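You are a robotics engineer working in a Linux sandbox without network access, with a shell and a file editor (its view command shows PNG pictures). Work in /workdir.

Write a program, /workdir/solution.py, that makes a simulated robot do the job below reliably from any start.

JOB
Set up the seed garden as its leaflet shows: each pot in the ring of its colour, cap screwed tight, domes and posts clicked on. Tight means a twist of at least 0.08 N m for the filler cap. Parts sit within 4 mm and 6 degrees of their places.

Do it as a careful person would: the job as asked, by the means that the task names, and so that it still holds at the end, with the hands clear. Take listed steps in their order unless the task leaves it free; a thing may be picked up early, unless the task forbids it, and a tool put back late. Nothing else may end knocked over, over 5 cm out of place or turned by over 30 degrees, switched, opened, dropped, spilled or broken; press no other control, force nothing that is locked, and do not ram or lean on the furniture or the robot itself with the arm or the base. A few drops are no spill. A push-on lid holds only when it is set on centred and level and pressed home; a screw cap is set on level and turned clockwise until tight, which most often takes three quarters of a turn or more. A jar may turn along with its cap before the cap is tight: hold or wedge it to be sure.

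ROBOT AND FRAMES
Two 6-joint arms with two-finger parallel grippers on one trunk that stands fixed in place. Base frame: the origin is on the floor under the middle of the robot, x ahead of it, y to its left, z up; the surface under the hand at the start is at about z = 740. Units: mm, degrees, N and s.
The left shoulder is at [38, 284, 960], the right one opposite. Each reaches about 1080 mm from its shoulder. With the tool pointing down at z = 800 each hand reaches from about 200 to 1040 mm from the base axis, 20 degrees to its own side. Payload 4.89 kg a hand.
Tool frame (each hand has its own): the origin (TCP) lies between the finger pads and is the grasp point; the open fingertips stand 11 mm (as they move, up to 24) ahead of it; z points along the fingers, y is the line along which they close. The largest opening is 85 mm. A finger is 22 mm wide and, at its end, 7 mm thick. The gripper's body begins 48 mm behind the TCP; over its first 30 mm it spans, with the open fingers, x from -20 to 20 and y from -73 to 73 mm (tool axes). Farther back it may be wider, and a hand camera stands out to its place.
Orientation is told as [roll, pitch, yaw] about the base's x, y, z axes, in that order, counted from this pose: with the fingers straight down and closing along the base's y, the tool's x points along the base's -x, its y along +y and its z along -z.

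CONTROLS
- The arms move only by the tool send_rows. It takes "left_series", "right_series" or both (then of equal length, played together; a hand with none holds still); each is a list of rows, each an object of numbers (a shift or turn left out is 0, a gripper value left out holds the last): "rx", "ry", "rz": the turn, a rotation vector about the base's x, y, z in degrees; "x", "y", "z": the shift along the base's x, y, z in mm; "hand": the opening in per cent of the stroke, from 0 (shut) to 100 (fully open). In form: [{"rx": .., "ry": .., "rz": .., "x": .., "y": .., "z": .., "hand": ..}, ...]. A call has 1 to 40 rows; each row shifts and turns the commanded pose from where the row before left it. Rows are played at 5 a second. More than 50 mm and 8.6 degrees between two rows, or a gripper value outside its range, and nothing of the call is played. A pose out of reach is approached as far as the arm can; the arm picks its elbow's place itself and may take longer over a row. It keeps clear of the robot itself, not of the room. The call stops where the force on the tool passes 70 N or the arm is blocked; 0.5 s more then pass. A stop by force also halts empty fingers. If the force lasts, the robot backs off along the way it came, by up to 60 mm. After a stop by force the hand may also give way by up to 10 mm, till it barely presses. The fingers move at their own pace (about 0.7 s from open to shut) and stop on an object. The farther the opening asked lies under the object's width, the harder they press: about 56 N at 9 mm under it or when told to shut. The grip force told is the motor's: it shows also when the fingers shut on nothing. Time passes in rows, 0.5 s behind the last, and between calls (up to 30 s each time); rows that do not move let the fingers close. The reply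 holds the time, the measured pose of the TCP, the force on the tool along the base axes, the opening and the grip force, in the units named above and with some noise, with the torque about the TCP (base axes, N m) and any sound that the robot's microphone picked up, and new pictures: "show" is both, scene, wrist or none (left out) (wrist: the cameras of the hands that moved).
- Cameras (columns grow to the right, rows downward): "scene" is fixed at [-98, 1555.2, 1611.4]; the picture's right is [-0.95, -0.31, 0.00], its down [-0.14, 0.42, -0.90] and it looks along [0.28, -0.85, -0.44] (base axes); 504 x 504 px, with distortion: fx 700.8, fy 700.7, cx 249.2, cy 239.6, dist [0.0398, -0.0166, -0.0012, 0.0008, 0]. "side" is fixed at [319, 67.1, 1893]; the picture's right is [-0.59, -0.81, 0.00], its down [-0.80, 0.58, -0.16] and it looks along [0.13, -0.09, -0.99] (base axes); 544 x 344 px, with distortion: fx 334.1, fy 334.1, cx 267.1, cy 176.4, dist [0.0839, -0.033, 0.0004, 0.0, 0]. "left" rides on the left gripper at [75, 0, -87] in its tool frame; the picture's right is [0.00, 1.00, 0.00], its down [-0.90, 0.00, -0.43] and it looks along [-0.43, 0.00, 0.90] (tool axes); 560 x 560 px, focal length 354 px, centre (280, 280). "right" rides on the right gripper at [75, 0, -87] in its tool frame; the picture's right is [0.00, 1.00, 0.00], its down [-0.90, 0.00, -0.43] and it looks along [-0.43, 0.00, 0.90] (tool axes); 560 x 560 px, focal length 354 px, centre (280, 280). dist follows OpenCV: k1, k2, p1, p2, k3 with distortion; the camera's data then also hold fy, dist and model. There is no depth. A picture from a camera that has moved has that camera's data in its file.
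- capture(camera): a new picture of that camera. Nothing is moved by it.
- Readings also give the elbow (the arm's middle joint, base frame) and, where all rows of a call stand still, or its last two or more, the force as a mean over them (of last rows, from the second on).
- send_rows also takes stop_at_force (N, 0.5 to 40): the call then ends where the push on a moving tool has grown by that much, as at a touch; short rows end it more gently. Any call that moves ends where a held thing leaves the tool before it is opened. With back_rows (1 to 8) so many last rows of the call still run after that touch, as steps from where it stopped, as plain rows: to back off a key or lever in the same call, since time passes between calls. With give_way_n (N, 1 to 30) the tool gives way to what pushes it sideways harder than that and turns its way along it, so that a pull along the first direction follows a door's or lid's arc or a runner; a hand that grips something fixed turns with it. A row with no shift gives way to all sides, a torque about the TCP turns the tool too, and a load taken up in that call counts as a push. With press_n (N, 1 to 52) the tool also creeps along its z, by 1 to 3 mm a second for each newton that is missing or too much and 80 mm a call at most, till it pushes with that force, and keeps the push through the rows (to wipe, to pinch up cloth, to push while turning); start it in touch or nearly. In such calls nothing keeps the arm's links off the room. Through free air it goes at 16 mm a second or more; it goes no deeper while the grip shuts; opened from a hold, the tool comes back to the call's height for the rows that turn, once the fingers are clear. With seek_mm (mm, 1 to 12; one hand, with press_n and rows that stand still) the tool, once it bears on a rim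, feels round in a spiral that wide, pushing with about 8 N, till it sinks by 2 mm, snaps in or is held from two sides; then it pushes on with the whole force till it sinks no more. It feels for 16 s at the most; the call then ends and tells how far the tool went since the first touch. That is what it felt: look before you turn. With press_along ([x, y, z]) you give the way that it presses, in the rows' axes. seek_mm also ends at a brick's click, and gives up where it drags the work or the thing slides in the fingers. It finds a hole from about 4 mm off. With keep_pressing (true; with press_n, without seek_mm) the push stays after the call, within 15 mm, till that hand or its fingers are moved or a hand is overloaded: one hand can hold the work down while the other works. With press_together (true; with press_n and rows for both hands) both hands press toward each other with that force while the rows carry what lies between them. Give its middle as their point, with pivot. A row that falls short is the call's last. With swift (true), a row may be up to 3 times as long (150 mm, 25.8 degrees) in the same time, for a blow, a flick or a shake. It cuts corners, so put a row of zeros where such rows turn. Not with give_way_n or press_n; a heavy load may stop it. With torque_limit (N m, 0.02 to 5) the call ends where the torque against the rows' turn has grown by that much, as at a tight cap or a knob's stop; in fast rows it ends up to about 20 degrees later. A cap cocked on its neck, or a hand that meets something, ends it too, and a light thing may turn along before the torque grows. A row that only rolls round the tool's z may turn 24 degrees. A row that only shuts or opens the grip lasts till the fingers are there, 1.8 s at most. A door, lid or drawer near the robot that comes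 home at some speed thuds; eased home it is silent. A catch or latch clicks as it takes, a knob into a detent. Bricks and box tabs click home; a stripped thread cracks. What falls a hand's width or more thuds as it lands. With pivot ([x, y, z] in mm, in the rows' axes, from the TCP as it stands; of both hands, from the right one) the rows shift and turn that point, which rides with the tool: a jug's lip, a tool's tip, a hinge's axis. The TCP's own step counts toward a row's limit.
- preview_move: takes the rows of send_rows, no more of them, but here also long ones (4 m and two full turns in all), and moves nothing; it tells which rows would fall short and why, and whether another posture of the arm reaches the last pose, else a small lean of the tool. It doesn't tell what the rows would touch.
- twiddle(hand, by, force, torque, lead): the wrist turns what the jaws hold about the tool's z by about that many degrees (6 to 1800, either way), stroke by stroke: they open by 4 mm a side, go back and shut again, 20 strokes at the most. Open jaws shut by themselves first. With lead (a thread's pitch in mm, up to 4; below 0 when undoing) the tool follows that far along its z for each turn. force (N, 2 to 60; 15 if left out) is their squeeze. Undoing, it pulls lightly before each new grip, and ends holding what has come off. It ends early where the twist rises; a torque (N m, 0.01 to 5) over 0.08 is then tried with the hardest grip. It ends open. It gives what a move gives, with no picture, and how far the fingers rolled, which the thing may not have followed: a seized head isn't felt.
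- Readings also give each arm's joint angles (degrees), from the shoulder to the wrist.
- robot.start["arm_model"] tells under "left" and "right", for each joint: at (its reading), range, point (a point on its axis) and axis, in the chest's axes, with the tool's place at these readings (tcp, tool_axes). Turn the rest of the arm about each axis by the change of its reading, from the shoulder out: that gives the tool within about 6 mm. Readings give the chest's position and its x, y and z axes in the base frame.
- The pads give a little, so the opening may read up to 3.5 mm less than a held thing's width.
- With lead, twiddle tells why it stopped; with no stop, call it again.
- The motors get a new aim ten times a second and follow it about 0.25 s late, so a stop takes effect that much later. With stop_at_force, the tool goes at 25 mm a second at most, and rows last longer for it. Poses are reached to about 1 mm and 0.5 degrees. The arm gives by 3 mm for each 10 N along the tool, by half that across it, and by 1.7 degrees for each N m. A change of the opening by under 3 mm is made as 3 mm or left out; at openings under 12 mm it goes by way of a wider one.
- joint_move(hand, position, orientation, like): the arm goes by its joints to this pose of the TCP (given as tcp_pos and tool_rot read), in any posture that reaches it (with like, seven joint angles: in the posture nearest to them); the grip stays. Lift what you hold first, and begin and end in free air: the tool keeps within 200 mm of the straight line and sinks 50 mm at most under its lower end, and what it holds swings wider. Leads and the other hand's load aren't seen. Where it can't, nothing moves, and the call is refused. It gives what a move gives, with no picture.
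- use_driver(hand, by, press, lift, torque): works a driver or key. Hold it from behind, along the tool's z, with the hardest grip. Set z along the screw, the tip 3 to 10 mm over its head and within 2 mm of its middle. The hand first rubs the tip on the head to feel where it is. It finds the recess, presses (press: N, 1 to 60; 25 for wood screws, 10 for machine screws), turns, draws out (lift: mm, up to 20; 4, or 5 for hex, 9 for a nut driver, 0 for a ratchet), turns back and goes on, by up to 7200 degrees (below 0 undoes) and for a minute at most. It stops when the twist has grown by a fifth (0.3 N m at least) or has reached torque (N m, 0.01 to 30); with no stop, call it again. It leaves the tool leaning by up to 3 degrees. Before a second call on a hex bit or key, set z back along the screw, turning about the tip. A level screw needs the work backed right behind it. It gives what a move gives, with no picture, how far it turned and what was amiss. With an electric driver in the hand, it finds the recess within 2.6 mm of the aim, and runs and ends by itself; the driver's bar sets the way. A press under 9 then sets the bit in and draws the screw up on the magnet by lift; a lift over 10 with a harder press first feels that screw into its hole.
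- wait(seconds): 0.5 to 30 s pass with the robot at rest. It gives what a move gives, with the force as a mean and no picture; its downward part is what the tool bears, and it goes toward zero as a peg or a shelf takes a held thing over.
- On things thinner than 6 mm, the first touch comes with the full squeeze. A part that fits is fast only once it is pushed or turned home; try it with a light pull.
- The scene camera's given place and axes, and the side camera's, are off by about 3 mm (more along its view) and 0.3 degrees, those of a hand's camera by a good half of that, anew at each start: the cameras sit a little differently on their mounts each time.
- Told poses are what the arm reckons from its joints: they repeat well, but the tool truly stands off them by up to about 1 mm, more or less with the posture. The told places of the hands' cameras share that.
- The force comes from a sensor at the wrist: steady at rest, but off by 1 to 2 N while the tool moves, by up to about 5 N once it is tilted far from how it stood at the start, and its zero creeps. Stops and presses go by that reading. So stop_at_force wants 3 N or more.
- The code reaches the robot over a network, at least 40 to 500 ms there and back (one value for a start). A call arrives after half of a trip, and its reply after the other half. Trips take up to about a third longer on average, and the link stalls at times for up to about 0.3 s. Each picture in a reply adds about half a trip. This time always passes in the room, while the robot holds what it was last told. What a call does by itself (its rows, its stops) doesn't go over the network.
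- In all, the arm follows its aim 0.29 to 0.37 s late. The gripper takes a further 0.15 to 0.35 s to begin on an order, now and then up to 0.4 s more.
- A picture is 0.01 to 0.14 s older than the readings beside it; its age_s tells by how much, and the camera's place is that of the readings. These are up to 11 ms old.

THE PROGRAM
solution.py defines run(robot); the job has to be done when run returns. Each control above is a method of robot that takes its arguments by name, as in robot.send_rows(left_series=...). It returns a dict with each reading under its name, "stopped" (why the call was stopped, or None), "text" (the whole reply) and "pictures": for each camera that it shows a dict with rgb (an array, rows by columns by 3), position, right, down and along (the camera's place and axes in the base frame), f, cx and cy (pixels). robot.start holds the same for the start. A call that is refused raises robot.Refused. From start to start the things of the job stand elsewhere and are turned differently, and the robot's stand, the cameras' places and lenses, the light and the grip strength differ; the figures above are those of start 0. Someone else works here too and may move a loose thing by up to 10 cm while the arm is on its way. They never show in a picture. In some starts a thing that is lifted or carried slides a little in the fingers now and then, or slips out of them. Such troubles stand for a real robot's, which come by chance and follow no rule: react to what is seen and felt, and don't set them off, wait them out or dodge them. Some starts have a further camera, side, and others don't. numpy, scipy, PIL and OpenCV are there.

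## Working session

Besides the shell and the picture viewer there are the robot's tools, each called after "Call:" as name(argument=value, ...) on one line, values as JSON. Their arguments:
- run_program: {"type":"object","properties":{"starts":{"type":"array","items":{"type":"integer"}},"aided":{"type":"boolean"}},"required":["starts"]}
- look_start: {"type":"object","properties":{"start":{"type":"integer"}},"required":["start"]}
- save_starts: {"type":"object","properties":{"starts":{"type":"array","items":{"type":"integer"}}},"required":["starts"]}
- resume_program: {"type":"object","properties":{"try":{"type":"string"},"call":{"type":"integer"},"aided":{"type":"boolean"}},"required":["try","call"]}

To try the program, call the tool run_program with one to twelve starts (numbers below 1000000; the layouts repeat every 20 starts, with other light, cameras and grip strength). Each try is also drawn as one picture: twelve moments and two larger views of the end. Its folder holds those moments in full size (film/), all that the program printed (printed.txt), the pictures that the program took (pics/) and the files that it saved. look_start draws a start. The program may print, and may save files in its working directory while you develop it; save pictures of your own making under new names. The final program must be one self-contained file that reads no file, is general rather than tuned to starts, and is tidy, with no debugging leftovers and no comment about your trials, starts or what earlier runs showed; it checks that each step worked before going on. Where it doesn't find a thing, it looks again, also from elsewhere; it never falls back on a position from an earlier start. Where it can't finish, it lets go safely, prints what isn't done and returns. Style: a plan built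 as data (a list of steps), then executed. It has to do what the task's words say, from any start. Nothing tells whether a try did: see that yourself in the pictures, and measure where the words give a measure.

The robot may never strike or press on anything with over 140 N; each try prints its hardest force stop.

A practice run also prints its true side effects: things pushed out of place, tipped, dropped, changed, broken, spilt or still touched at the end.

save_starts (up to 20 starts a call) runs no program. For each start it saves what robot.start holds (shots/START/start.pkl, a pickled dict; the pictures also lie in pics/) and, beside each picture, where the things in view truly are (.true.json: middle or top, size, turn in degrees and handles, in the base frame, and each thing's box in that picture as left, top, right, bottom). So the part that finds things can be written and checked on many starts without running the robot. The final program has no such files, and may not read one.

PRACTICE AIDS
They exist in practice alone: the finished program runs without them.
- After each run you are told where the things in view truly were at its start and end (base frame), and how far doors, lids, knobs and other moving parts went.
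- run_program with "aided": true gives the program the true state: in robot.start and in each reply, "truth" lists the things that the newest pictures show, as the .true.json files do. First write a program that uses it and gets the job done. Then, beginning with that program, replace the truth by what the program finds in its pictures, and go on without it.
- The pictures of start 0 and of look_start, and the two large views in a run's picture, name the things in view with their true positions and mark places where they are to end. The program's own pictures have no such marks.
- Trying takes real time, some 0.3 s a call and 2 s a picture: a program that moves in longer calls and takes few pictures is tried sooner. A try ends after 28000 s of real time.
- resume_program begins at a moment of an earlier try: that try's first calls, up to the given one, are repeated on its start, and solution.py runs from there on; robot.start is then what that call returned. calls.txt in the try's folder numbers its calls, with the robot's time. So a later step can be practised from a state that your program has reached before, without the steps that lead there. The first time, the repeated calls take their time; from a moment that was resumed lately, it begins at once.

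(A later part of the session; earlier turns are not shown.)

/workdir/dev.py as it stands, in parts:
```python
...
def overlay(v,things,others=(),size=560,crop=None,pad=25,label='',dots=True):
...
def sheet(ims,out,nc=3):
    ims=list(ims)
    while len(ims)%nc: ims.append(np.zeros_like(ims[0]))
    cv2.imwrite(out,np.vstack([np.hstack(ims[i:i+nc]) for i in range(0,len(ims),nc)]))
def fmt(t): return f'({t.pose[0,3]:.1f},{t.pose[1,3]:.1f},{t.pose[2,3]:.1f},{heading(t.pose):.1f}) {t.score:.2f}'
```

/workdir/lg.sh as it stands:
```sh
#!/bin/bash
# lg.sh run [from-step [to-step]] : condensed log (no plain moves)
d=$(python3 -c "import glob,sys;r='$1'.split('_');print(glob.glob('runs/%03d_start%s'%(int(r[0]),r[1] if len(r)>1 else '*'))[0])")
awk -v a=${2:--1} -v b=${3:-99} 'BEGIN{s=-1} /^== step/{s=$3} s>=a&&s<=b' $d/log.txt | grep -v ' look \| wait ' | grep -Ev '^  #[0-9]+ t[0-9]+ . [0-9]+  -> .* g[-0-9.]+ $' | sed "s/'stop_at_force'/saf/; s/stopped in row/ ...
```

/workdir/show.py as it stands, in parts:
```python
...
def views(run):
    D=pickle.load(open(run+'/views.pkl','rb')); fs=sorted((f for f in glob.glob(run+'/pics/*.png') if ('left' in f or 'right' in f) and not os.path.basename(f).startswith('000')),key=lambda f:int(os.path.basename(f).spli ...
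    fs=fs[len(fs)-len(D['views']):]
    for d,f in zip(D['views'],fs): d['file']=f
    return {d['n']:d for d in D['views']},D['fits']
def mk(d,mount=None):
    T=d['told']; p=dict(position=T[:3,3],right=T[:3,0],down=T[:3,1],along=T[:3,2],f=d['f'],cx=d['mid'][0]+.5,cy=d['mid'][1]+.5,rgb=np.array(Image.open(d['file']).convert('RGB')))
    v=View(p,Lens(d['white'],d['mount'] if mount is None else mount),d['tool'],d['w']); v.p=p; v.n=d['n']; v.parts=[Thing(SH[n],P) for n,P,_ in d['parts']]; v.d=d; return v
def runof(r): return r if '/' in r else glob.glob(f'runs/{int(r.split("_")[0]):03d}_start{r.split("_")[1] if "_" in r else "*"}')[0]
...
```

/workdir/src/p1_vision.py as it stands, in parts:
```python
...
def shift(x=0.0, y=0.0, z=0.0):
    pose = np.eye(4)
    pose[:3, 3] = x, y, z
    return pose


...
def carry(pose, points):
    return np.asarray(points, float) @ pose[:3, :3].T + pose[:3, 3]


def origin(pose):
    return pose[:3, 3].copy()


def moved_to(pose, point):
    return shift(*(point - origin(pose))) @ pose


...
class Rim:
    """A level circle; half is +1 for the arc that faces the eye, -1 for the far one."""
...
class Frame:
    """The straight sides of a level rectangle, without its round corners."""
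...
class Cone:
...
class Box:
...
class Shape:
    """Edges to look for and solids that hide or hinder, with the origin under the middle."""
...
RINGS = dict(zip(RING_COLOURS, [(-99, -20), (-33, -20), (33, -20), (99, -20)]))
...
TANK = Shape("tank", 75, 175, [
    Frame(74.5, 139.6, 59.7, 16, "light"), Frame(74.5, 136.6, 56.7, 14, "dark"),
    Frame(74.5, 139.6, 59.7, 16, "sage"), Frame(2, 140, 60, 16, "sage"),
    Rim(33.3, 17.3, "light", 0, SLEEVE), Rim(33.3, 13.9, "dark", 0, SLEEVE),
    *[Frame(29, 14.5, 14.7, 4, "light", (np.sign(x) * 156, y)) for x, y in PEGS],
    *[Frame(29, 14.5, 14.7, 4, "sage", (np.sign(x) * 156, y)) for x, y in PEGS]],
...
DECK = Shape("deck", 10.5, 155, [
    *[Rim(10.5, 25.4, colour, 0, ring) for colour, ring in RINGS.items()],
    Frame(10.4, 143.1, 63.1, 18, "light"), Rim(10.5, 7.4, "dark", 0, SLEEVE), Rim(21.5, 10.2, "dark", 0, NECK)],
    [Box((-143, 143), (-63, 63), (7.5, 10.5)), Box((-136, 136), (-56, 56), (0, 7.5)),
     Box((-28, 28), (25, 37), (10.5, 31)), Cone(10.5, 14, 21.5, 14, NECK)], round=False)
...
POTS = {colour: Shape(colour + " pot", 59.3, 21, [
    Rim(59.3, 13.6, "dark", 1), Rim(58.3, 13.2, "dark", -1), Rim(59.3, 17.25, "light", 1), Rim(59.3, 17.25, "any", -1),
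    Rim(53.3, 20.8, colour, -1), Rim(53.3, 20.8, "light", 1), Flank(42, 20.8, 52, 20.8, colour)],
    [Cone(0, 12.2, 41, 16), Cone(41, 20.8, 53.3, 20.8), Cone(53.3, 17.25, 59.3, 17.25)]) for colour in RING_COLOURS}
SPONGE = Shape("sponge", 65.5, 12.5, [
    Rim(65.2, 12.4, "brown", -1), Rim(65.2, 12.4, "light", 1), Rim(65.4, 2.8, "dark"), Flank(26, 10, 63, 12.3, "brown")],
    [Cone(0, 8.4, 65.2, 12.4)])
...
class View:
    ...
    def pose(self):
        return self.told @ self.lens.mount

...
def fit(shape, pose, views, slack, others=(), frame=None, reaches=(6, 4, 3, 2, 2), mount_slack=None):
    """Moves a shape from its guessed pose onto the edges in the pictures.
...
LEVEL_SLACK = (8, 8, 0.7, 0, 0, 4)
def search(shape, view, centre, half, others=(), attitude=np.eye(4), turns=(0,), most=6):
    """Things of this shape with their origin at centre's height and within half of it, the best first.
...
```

```bash
cd /workdir && ./lg.sh 12 | grep -v "saf: 6\|\[63.0\]\|File \|~~~"
```

```text
== step 11 dome -> orange pot  (call 280, real 2s)
     fit dome [283] 0.95 [347.8 -282.4 751.4] h-0.0 l0.0 d[0.25 1.53 -0.13] r[0.0 0.0 -0.0]
     fit dome [283, 285] 0.86 [347.7 -282.3 750.5] h-0.0 l0.0 d[-0.10 0.18 -0.95] r[0.0 0.0 -0.0]
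  #289 t688 r 3 [37.0] -> [347.8 -282.7 775.3] [-0.3 -0.1 0.0] F[0.5 0.1 1.6] T[-0.030 0.070 0.000] w41.2 g20.1 
     fit orange pot [293] 0.50 [505.8 -7.7 787.5] h0.0 l0.0 d[2.78 -0.27 -0.08] r[0.0 0.0 0.0]
     fit dome [293] 0.79 [539.4 -5.6 939.5] h0.0 l0.4 d[-0.46 -0.22 0.87] r[-0.0 -0.1 -0.0]
     fit dome [295] 0.77 [505.9 -6.9 887.4] h0.0 l0.2 d[-0.08 0.11 -0.40] r[0.0 -0.3 0.0]
  #297 t703 r 13 {saf: 5} -> [505.6 -7.1 867.6] [-0.4 0.0 0.0] F[0.8 0.3 2.0] T[-0.030 0.110 0.000] w41.2 g19.8 row 13: TOUCH
  #298 t705 r 5 {'press_n': 10} -> [506.0 -6.9 867.5] [-0.4 0.0 0.0] F[-0.5 -0.6 8.8] T[-0.110 0.150 0.000] w41.2 g20.0 
  #299 t706 r 5 {'press_n': 20} -> [506.3 -6.9 864.0] [-0.3 -0.2 0.0] F[-0.3 -1.2 16.1] T[-0.010 0.100 -0.010] w41.2 g20.9 
  #300 t708 r 5 {'press_n': 30} -> [506.2 -6.7 860.3] [-0.6 -0.4 -0.2] F[-1.6 -2.1 25.1] T[-0.290 0.120 -0.080] w41.2 g19.6 
  #302 t712 r 3 [53.0] -> [505.9 -6.5 861.8] [-0.7 -0.4 -0.2] F[0.7 0.4 1.3] T[-0.050 0.080 -0.010] w52.7 g0.0 
     fit dome [306] 0.87 [506.3 -7.4 837.7] h-0.2 l0.7 d[-0.47 -0.95 2.73] r[0.5 0.1 0.0]
== step 12 dome -> yellow pot  (call 307, real 81s)
     fit dome [309] 0.91 [575.8 -283.3 751.3] h-0.0 l0.0 d[1.89 1.13 -0.29] r[0.0 0.0 -0.0]
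     fit dome [309, 311] 0.84 [576.0 -283.4 750.2] h-0.0 l0.0 d[0.16 -0.06 -1.12] r[0.0 0.0 -0.0]
  #315 t733 r 3 [37.0] -> [575.6 -283.4 775.7] [0.1 -0.1 0.4] F[0.6 0.2 1.8] T[-0.020 0.100 -0.020] w41.2 g18.4 
     fit yellow pot [318] 0.40 [506.1 57.2 787.5] h0.0 l0.0 d[2.50 -0.95 -0.08] r[0.0 0.0 0.0]
     fit dome [318] 0.80 [535.2 76.9 938.0] h30.3 l0.7 d[-0.10 -0.08 0.37] r[0.2 -0.3 -0.0]
     fit dome [321] 0.61 [506.2 56.4 886.8] h29.8 l0.3 d[0.49 -0.74 0.11] r[0.0 -0.1 -0.0]
  #323 t747 r 13 {saf: 5} -> [505.5 57.6 872.6] [0.1 0.1 30.2] F[1.0 0.0 2.1] T[-0.010 0.160 0.000] w41.2 g18.6 row 10: TOUCH
  #324 t749 r 5 {'press_n': 10} -> [505.7 57.8 872.4] [0.3 0.0 30.3] F[-0.4 -1.6 8.9] T[0.110 0.200 0.020] w41.2 g18.2 
  #325 t750 r 5 {'press_n': 20} -> [506.3 57.8 869.6] [0.4 0.1 30.2] F[-0.3 -2.8 16.1] T[0.150 0.220 -0.010] w41.6 g19.6 
  #326 t752 r 5 {'press_n': 30} -> [506.4 58.5 861.9] [0.8 -0.2 30.4] F[-1.3 -2.6 22.2] T[0.380 0.240 0.050] w40.7 g17.5 
  #328 t756 r 3 [53.0] -> [506.6 58.6 861.4] [0.9 -0.2 30.3] F[0.7 0.0 2.3] T[0.020 0.110 -0.010] w53.1 g0.0 
     fit dome [332] 0.72 [506.3 60.0 838.3] h29.9 l0.8 d[-0.48 1.92 2.38] r[-0.1 0.0 0.0]
== step 13 dome -> purple pot  (call 333, real 157s)
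     fit dome [335] 0.93 [499.7 -283.0 751.3] h-0.0 l0.0 d[1.15 1.21 -0.30] r[0.0 0.0 -0.0]
     fit dome [335, 337] 0.85 [499.9 -283.2 750.4] h-0.0 l0.0 d[0.18 -0.18 -0.94] r[0.0 0.0 0.0]
  #341 t776 r 3 [37.0] -> [499.5 -283.1 776.5] [0.1 -0.2 0.1] F[0.9 0.1 1.8] T[-0.010 0.130 -0.010] w41.2 g18.3 
     fit purple pot [344] 0.41 [505.2 122.6 787.5] h0.0 l0.0 d[1.51 -2.22 -0.12] r[0.0 0.0 0.0]
     fit dome [344] 0.82 [539.7 125.5 939.1] h-0.0 l0.4 d[-0.58 0.17 -0.16] r[0.0 -0.5 0.0]
     fit dome [346] 0.74 [504.6 123.1 887.3] h-29.7 l0.4 d[0.13 0.54 -0.05] r[-0.1 -0.2 -0.0]
  #348 t790 r 13 {saf: 5} -> [503.8 122.9 872.8] [0.4 0.2 -29.6] F[0.5 0.4 2.5] T[0.000 0.080 -0.010] w40.7 g15.8 row 11: TOUCH
  #349 t792 r 5 {'press_n': 10} -> [503.9 123.1 872.4] [0.4 0.5 -30.1] F[-0.6 -0.7 8.4] T[0.140 0.020 0.000] w40.7 g16.8 
  #350 t794 r 5 {'press_n': 20} -> [504.5 123.2 866.7] [0.7 0.3 -30.0] F[-0.7 -0.2 13.9] T[0.140 -0.030 0.040] w40.7 g15.7 
  #351 t796 r 5 {'press_n': 30} -> [505.1 123.7 861.7] [1.4 0.3 -29.9] F[-0.9 -0.8 24.5] T[0.420 -0.180 -0.020] w39.9 g16.2 
  #353 t800 r 3 [53.0] -> [505.3 123.7 862.2] [1.8 0.0 -29.9] F[0.4 -0.1 1.5] T[0.030 0.070 -0.030] w53.1 g0.1 
     fit dome [357] 0.88 [505.8 124.8 840.7] h-30.0 l1.3 d[-0.65 0.17 4.95] r[0.0 0.2 0.0]
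== step 14 dome -> green pot  (call 358, real 242s)
     fit dome [360] 0.93 [423.7 -282.5 751.4] h-0.0 l0.0 d[0.45 1.52 -0.30] r[0.0 0.0 -0.0]
     fit dome [360, 362] 0.83 [423.7 -282.5 750.5] h-0.0 l0.0 d[0.08 -0.04 -0.90] r[0.0 0.0 -0.0]
  #366 t821 r 3 [37.0] -> [423.8 -283.1 776.9] [0.1 -0.2 -0.1] F[0.7 0.1 1.7] T[-0.010 0.110 -0.010] w41.2 g17.7 
     fit green pot [369] 0.44 [504.8 192.6 787.5] h0.0 l0.0 d[1.86 1.81 -0.06] r[0.0 0.0 0.0]
     fit dome [369] 0.74 [535.1 208.6 936.4] h30.1 l0.6 d[-0.36 -0.71 0.79] r[0.2 -0.3 0.0]
     fit dome [371] 0.76 [504.6 192.5 886.9] h30.1 l0.6 d[-0.01 0.07 -0.59] r[0.2 -0.4 0.0]
  #374 t837 r 13 {saf: 5} -> [505.5 192.7 873.9] [0.3 1.2 30.0] F[0.9 0.3 2.3] T[0.000 0.120 -0.010] w41.2 g17.9 row 11: TOUCH
  #375 t838 r 5 {'press_n': 10} -> [505.4 192.7 873.7] [0.0 0.8 30.0] F[1.2 -0.3 8.4] T[-0.150 0.000 -0.020] w41.2 g17.9 
  #376 t840 r 5 {'press_n': 20} -> [505.5 192.9 870.0] [0.0 0.8 30.0] F[0.0 0.5 15.7] T[-0.200 -0.010 0.000] w41.6 g19.2 
  #377 t842 r 5 {'press_n': 30} -> [506.1 192.6 862.0] [-0.6 0.7 29.8] F[-0.8 -1.4 22.5] T[-0.490 -0.130 -0.080] w41.2 g17.5 
  #379 t846 r 3 [53.0] -> [506.5 192.8 862.6] [-0.7 0.6 29.9] F[0.7 0.2 1.7] T[0.010 0.110 -0.010] w53.1 g0.1 
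     fit dome [383] 0.85 [505.7 191.3 837.0] h30.0 l0.6 d[-0.64 -1.00 1.62] r[0.2 -0.1 0.0]
== step 15 post -> tank  (call 384, real 323s)
     fit post [387] 0.72 [429.5 320.0 751.6] h-0.0 l0.0 d[0.89 0.90 -0.05] r[0.0 0.0 -0.0]
     fit post [387, 389] 0.82 [429.5 319.8 751.3] h-0.0 l0.0 d[-0.08 -0.16 -0.27] r[0.0 0.0 0.0]
  #390 t865 l 3 [37.0] -> [429.5 320.7 957.2] [0.0 -0.1 -0.2] F[0.1 -0.9 -0.0] T[0.110 0.040 0.010] w36.8 g0.1 
  #394 t874 l 3 [6.0] -> [430.0 319.2 863.5] [0.0 0.0 -0.2] F[-0.6 -0.6 -0.1] T[0.090 -0.080 0.000] w14.7 g42.3 
     fit tank [398] 0.32 [526.0 91.8 749.7] h-90.9 l0.2 d[3.50 0.12 -0.01] r[0.0 0.0 -1.1]
     fit post [398] 0.91 [511.9 -56.2 927.2] h45.1 l0.3 d[-1.21 0.55 -0.02] r[0.3 0.0 -0.0]
     fit post [400] 0.91 [503.3 -64.9 823.2] h45.1 l0.2 d[0.48 0.07 0.34] r[-0.1 0.0 -0.0]
  #402 t889 l 12 {saf: 5} -> [504.0 -65.7 894.7] [0.0 0.0 44.9] F[-0.5 -0.5 0.2] T[0.060 -0.070 -0.010] w14.7 g42.6 row 11: TOUCH
  #403 t891 l 5 {'press_n': 10} -> [504.3 -65.7 894.6] [-0.1 0.1 44.9] F[-1.5 -0.1 8.7] T[0.050 0.050 0.000] w14.7 g42.1 
  #404 t893 l 5 {'press_n': 20} -> [504.9 -66.0 894.4] [-0.1 0.1 44.9] F[-2.5 0.1 18.0] T[0.120 0.170 0.000] w14.7 g42.4 
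  #405 t894 l 5 {'press_n': 30} -> [504.5 -65.8 891.3] [-0.2 -0.2 44.9] F[-1.8 1.0 25.3] T[0.230 0.120 0.000] w14.7 g43.1 
  #406 t896 l 5 {'press_n': 40} -> [503.8 -66.6 887.6] [-0.2 -0.7 44.9] F[-6.3 2.3 35.5] T[0.540 -0.040 0.010] w14.7 g42.6 heard: snap
  #407 t898 l 5 {'press_n': 50} -> [504.0 -66.7 887.4] [-0.2 -0.7 44.9] F[-8.6 3.5 48.5] T[0.630 0.040 0.000] w14.7 g42.7 
  #409 t902 l 3 [27.0] -> [504.4 -66.5 887.8] [-0.4 -0.9 45.0] F[-2.0 -0.9 3.4] T[0.070 -0.070 -0.010] w27.3 g0.0 
     fit post [413] 0.79 [503.5 -65.1 777.6] h45.1 l0.3 d[-1.04 -0.11 2.64] r[-0.7 0.9 0.0]
== step 16 post -> tank  (call 414, real 417s)
     fit post [416] 0.65 [504.7 319.6 751.7] h0.0 l0.0 d[0.88 1.18 -0.01] r[0.0 0.0 0.0]
     fit post [416, 418] 0.75 [504.7 319.3 751.4] h0.0 l0.0 d[-0.03 -0.27 -0.29] r[0.0 0.0 0.0]
  #419 t917 l 3 [37.0] -> [504.5 319.4 958.1] [0.1 0.2 0.2] F[-0.0 -1.2 -0.7] T[0.170 -0.010 -0.020] w37.2 g0.1 
  #422 t924 l 3 [6.0] -> [504.6 319.5 862.7] [0.1 0.2 0.2] F[-0.1 -0.5 -0.4] T[0.050 -0.020 0.010] w14.7 g46.1 
     fit tank [425] 0.48 [521.1 91.3 749.7] h-91.2 l0.2 d[-1.40 -0.31 0.03] r[0.0 0.0 -1.4]
     fit post [425] 0.88 [509.6 230.6 888.3] h-59.9 l0.4 d[-0.38 -0.89 0.21] r[-0.3 -0.2 0.0]
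     fit post [428] 0.81 [502.5 247.9 823.4] h-59.9 l0.2 d[0.15 -0.05 0.25] r[0.1 0.0 0.0]
  #430 t939 l 12 {saf: 5} -> [504.3 248.1 894.1] [0.3 0.7 -59.7] F[0.0 -0.6 1.2] T[0.100 -0.050 0.010] w14.7 g46.2 row 11: TOUCH
  #431 t941 l 5 {'press_n': 10} -> [504.7 247.8 893.9] [0.3 0.7 -59.7] F[-0.7 -0.1 9.0] T[0.150 -0.010 0.000] w14.7 g46.2 
  #432 t943 l 5 {'press_n': 20} -> [505.1 249.1 893.1] [0.3 0.5 -59.6] F[-0.8 1.7 17.2] T[0.020 0.100 0.010] w14.7 g46.1 heard: snap
  #433 t944 l 5 {'press_n': 30} -> [505.0 248.9 891.8] [0.4 0.5 -59.6] F[-3.1 1.9 27.1] T[0.000 0.200 0.000] w14.7 g46.1 
  #434 t946 l 5 {'press_n': 40} -> [505.2 248.7 887.7] [0.4 0.5 -59.6] F[-2.3 2.9 34.3] T[0.010 0.270 0.010] w14.7 g47.0 
  #435 t948 l 5 {'press_n': 50} -> [505.3 248.7 887.5] [0.4 0.4 -59.6] F[-4.1 2.9 48.3] T[0.030 0.400 0.010] w14.7 g46.8 
  #437 t952 l 3 [27.0] -> [505.3 248.9 887.9] [0.3 0.3 -59.6] F[-0.1 -0.7 0.8] T[0.120 -0.020 0.000] w27.3 g0.1 
     fit post [441] 0.72 [504.9 248.6 776.3] h-59.8 l0.3 d[0.08 0.07 0.59] r[0.1 0.5 0.0]
== step 17 lamp bar -> tank  (call 442, real 503s)
     fit tank [444] 0.06 [523.0 94.1 749.6] h-90.6 l0.2 d[0.50 2.42 -0.10] r[0.0 0.0 -0.7]
  MISHAP the tank is not to be seen
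  #445 t966 l 3 [85.0] -> [536.0 91.2 1023.9] [0.1 -0.2 0.1] F[0.5 -0.3 -1.0] T[0.060 0.070 -0.010] w84.8 g0.0 
== step 17 lamp bar -> tank  (call 445, real 508s)
     fit tank [447] 0.06 [522.5 91.3 749.7] h-89.6 l0.2 d[0.00 -0.38 -0.01] r[0.0 0.0 0.2]
  MISHAP the tank is not to be seen
  #448 t969 l 3 [85.0] -> [536.0 91.2 1023.9] [0.1 -0.2 0.1] F[0.5 -0.3 -1.0] T[0.020 0.080 -0.020] w84.8 g0.1 
== step 17 lamp bar -> tank  (call 448, real 511s)
     fit tank [450] 0.06 [522.5 91.2 749.7] h-89.6 l0.2 d[0.03 -0.41 -0.01] r[0.0 0.0 0.2]
  MISHAP the tank is not to be seen
  #451 t972 l 3 [85.0] -> [536.0 91.2 1023.9] [0.1 -0.2 0.1] F[0.5 -0.3 -1.0] T[0.060 0.090 -0.020] w84.8 g0.1 
== end real 518s
```

```bash
cd /workdir
cat > t2.py <<'E'
from show import *
ims=[]
LUG=Shape('lug',43,22,[Frame(29.3,14.7,14.7,4,'sage'),Frame(29.3,14.7,14.7,4,'light'),Rim(42.3,3.7,'any'),Rim(29.5,4,'any',1)],[Box((-15,15),(-15,15),(0,29.3)),Cone(29.3,4,43,4)])
for run,cs in[('9',[('orange',122),('yellow',143),('purple',166),('green',187)]),('12',[('orange',293),('yellow',318),('purple',344),('green',369)])]:
    V,F=views(runof(run))
    for c,n in cs:
        v=mk(V[n]); deck=[p for p in v.parts if p.shape is DECK][0]; oth=[p for p in v.parts if p.shape is not POTS[c] and p.shape is not DECK]
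        deck=fit(DECK,deck.pose,[v],LEVEL_SLACK,[p for p in v.parts if p is not deck]); g=shift(*carry(deck.pose,[*RINGS[c],-30.5]))
        f=search(POTS[c],v,origin(g),3,oth+[deck]); t=fit(POTS[c],f[0].pose,[v],(2,2,0,0,0,0),oth+[deck],reaches=(3,2,2)); print(c,n,fmt(t),(origin(t.pose)-origin(g)).round(1))
        ims.append(overlay(v,[t],oth+[deck],375,True,12,f'{n} {t.score:.2f}'))
for n,s in[(398,1),(425,-1),(400,1),(428,-1)]:
    v=mk(V[n]); deck=[p for p in v.parts if p.shape is DECK][0]; oth=[p for p in v.parts if p.shape is not TANK]
    deck=fit(DECK,deck.pose,[v],LEVEL_SLACK,[p for p in v.parts if p is not deck]); g=deck.pose@shift(157*s,-20,-68.2); t=fit(LUG,g,[v],(2,2,0,0,0,0),oth); print(n,fmt(deck),fmt(t),(origin(t.pose)-origin(g)).round(1))
    ims.append(overlay(v,[t],oth,375,True,20,f'{n} {t.score:.2f}'))
sheet(ims,'v/a.png',4)
E
python3 t2.py
```

```text
orange 122 (503.0,-7.6,786.7,0.0) 0.58 [-0.3 -0.2 -0.1]
yellow 143 (503.8,55.3,786.8,0.0) 0.44 [ 0.6 -3.3  0. ]
purple 166 (503.0,123.8,786.7,-0.0) 0.50 [-0.6 -0.4 -0.2]
green 187 (502.4,191.2,787.2,0.0) 0.53 [-1.   0.6 -0.1]
orange 293 (506.1,-8.0,786.5,-0.0) 0.49 [ 1.4 -1.  -0.3]
yellow 318 (505.0,60.4,787.0,0.0) 0.48 [0.3 1.4 0.1]
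purple 344 (505.6,127.6,786.9,0.0) 0.40 [ 0.3  2.6 -0.1]
green 369 (505.0,192.7,786.8,-0.0) 0.44 [-0.5  2.  -0. ]
398 (525.8,92.7,818.5,-90.4) 0.76 (503.4,-64.7,750.3,-90.4) 0.66 [-1.4 -0.5  0. ]
425 (524.3,92.3,818.6,-90.3) 0.89 (504.5,248.4,750.4,-90.3) 0.72 [-0.7 -1.1  0. ]
400 (525.8,92.7,818.2,-90.4) 0.60 (503.2,-65.8,750.0,-90.4) 0.57 [-1.7 -1.7  0. ]
428 (524.3,91.9,818.3,-90.2) 0.53 (504.2,249.0,750.1,-90.2) 0.55 [-0.6  0.   0. ]
```

View /workdir/v/a.png

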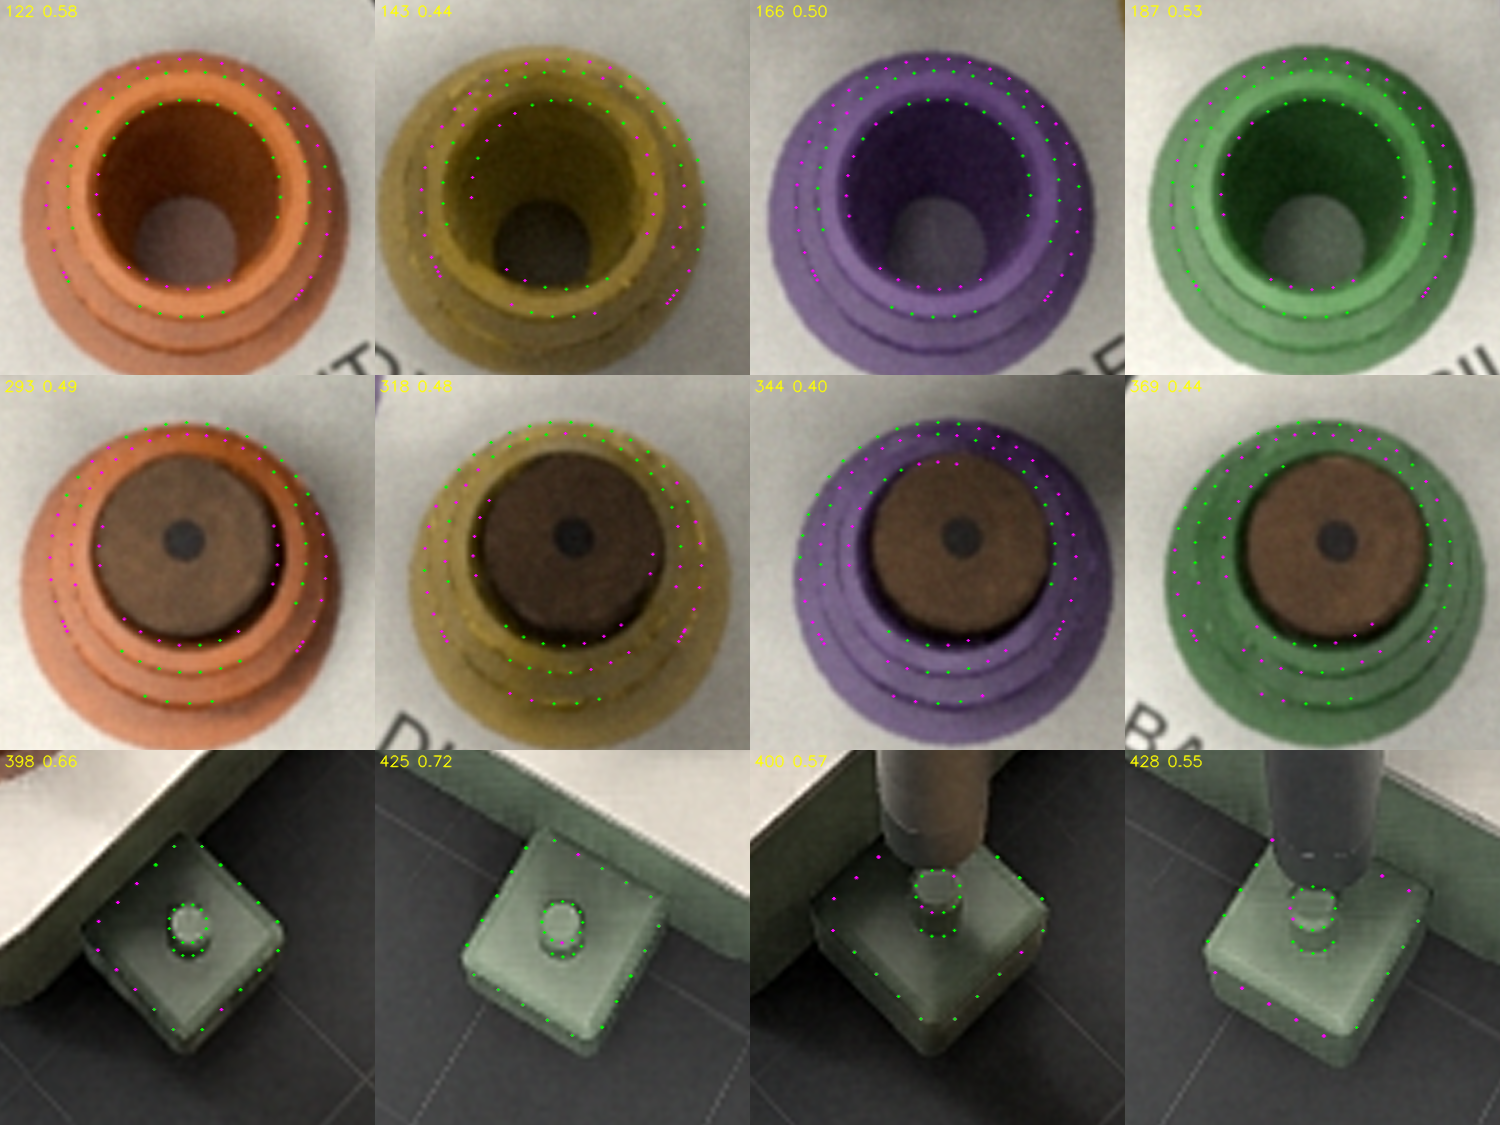

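```bash
cd /workdir && cat > t2.py <<'E'
from show import *
ims=[]
sol=POTS['green'].solids
def mkS(c): return Shape('p',59.3,21,[Rim(58.7,13.9,'dark'),Rim(58.7,13.9,'dark'),Rim(59.3,17.2,'light',1),Rim(53.3,20.7,'light',1)],sol)
exp={293:(505.7,-8.3),318:(504.7,59.7),344:(504.7,124.7),369:(505.7,189.7)}
for run,cs in[('9',[('orange',122),('yellow',143),('purple',166),('green',187),('orange',199),('yellow',221),('purple',244),('green',268)]),('12',[('orange',293),('yellow',318),('purple',344),('green',369)])]:
    V,F=views(runof(run))
    for c,n in cs:
        v=mk(V[n]); deck=[p for p in v.parts if p.shape is DECK][0]; oth=[p for p in v.parts if p.shape is not POTS[c] and p.shape is not DECK]
        deck=fit(DECK,deck.pose,[v],LEVEL_SLACK,[p for p in v.parts if p is not deck]); g=shift(*carry(deck.pose,[*RINGS[c],-30.5])); S=mkS(c)
        if run=='12':
            sp=search(SPONGE,v,origin(g)+[0,0,3],3)[0]; sp=fit(SPONGE,moved_to(sp.pose,[*origin(sp.pose)[:2],g[2,3]+3]),[v],(2,2,0,0,0,0)); oth=[o for o in oth if o.shape is not SPONGE]+[sp]; print('   sponge',fmt(sp))
        res=[]
        for d in[(0,0),(2,0),(-2,0),(0,2),(0,-2)]:
            t=fit(S,shift(*d)@g,[v],(2,2,0,0,0,0),oth+[deck],reaches=(5,3,3,2)); res.append(t)
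        t=max(res,key=lambda t:t.score); print(c,n,fmt(t),(origin(t.pose)-origin(g)).round(1),'spread',np.std([origin(r.pose) for r in res],0).round(1),exp.get(n,''))
        ims.append(overlay(v,[t],oth+[deck],375,True,16,f'{n} {t.score:.2f}'))
sheet(ims,'v/a.png',4)
E
python3 t2.py
```

```text
orange 122 (503.0,-6.9,786.8,0.0) 0.89 [-0.3  0.4  0. ] spread [0.1 0.  0. ] 
yellow 143 (502.2,58.5,786.8,0.0) 0.75 [-1.  -0.1  0. ] spread [0.3 0.6 0. ] 
purple 166 (502.7,124.4,786.9,0.0) 0.91 [-0.8  0.3  0. ] spread [0. 0. 0.] 
green 187 (502.3,191.8,787.3,0.0) 0.88 [-1.1  1.2  0. ] spread [0.1 0.  0. ] 
orange 199 (503.0,-6.9,787.1,0.0) 0.89 [-0.2  0.3  0. ] spread [0. 0. 0.] 
yellow 221 (504.1,59.0,786.8,0.0) 0.80 [-1.  -0.2  0. ] spread [0. 0. 0.] 
purple 244 (503.9,126.6,787.0,0.0) 0.76 [-0.9  0.8  0. ] spread [0. 0. 0.] 
green 268 (503.7,193.2,787.4,0.0) 0.94 [-1.1  1.4  0. ] spread [0. 0. 0.] 
   sponge (505.4,-6.8,789.8,-0.0) 0.72
orange 293 (506.1,-8.1,786.8,0.0) 0.76 [ 1.5 -1.1  0. ] spread [1.7 0.5 0. ] (505.7, -8.3)
   sponge (505.6,58.9,789.9,-0.0) 0.65
yellow 318 (505.0,60.4,786.9,0.0) 0.70 [0.2 1.4 0. ] spread [0. 0. 0.] (504.7, 59.7)
   sponge (505.3,124.2,790.0,-0.0) 0.80
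purple 344 (505.5,125.7,787.0,0.0) 0.76 [0.2 0.6 0. ] spread [0. 0. 0.] (504.7, 124.7)
   sponge (505.8,189.5,789.8,-0.0) 0.72
green 369 (506.3,190.4,786.8,0.0) 0.63 [ 0.7 -0.4  0. ] spread [0.1 0.3 0. ] (505.7, 189.7)
```

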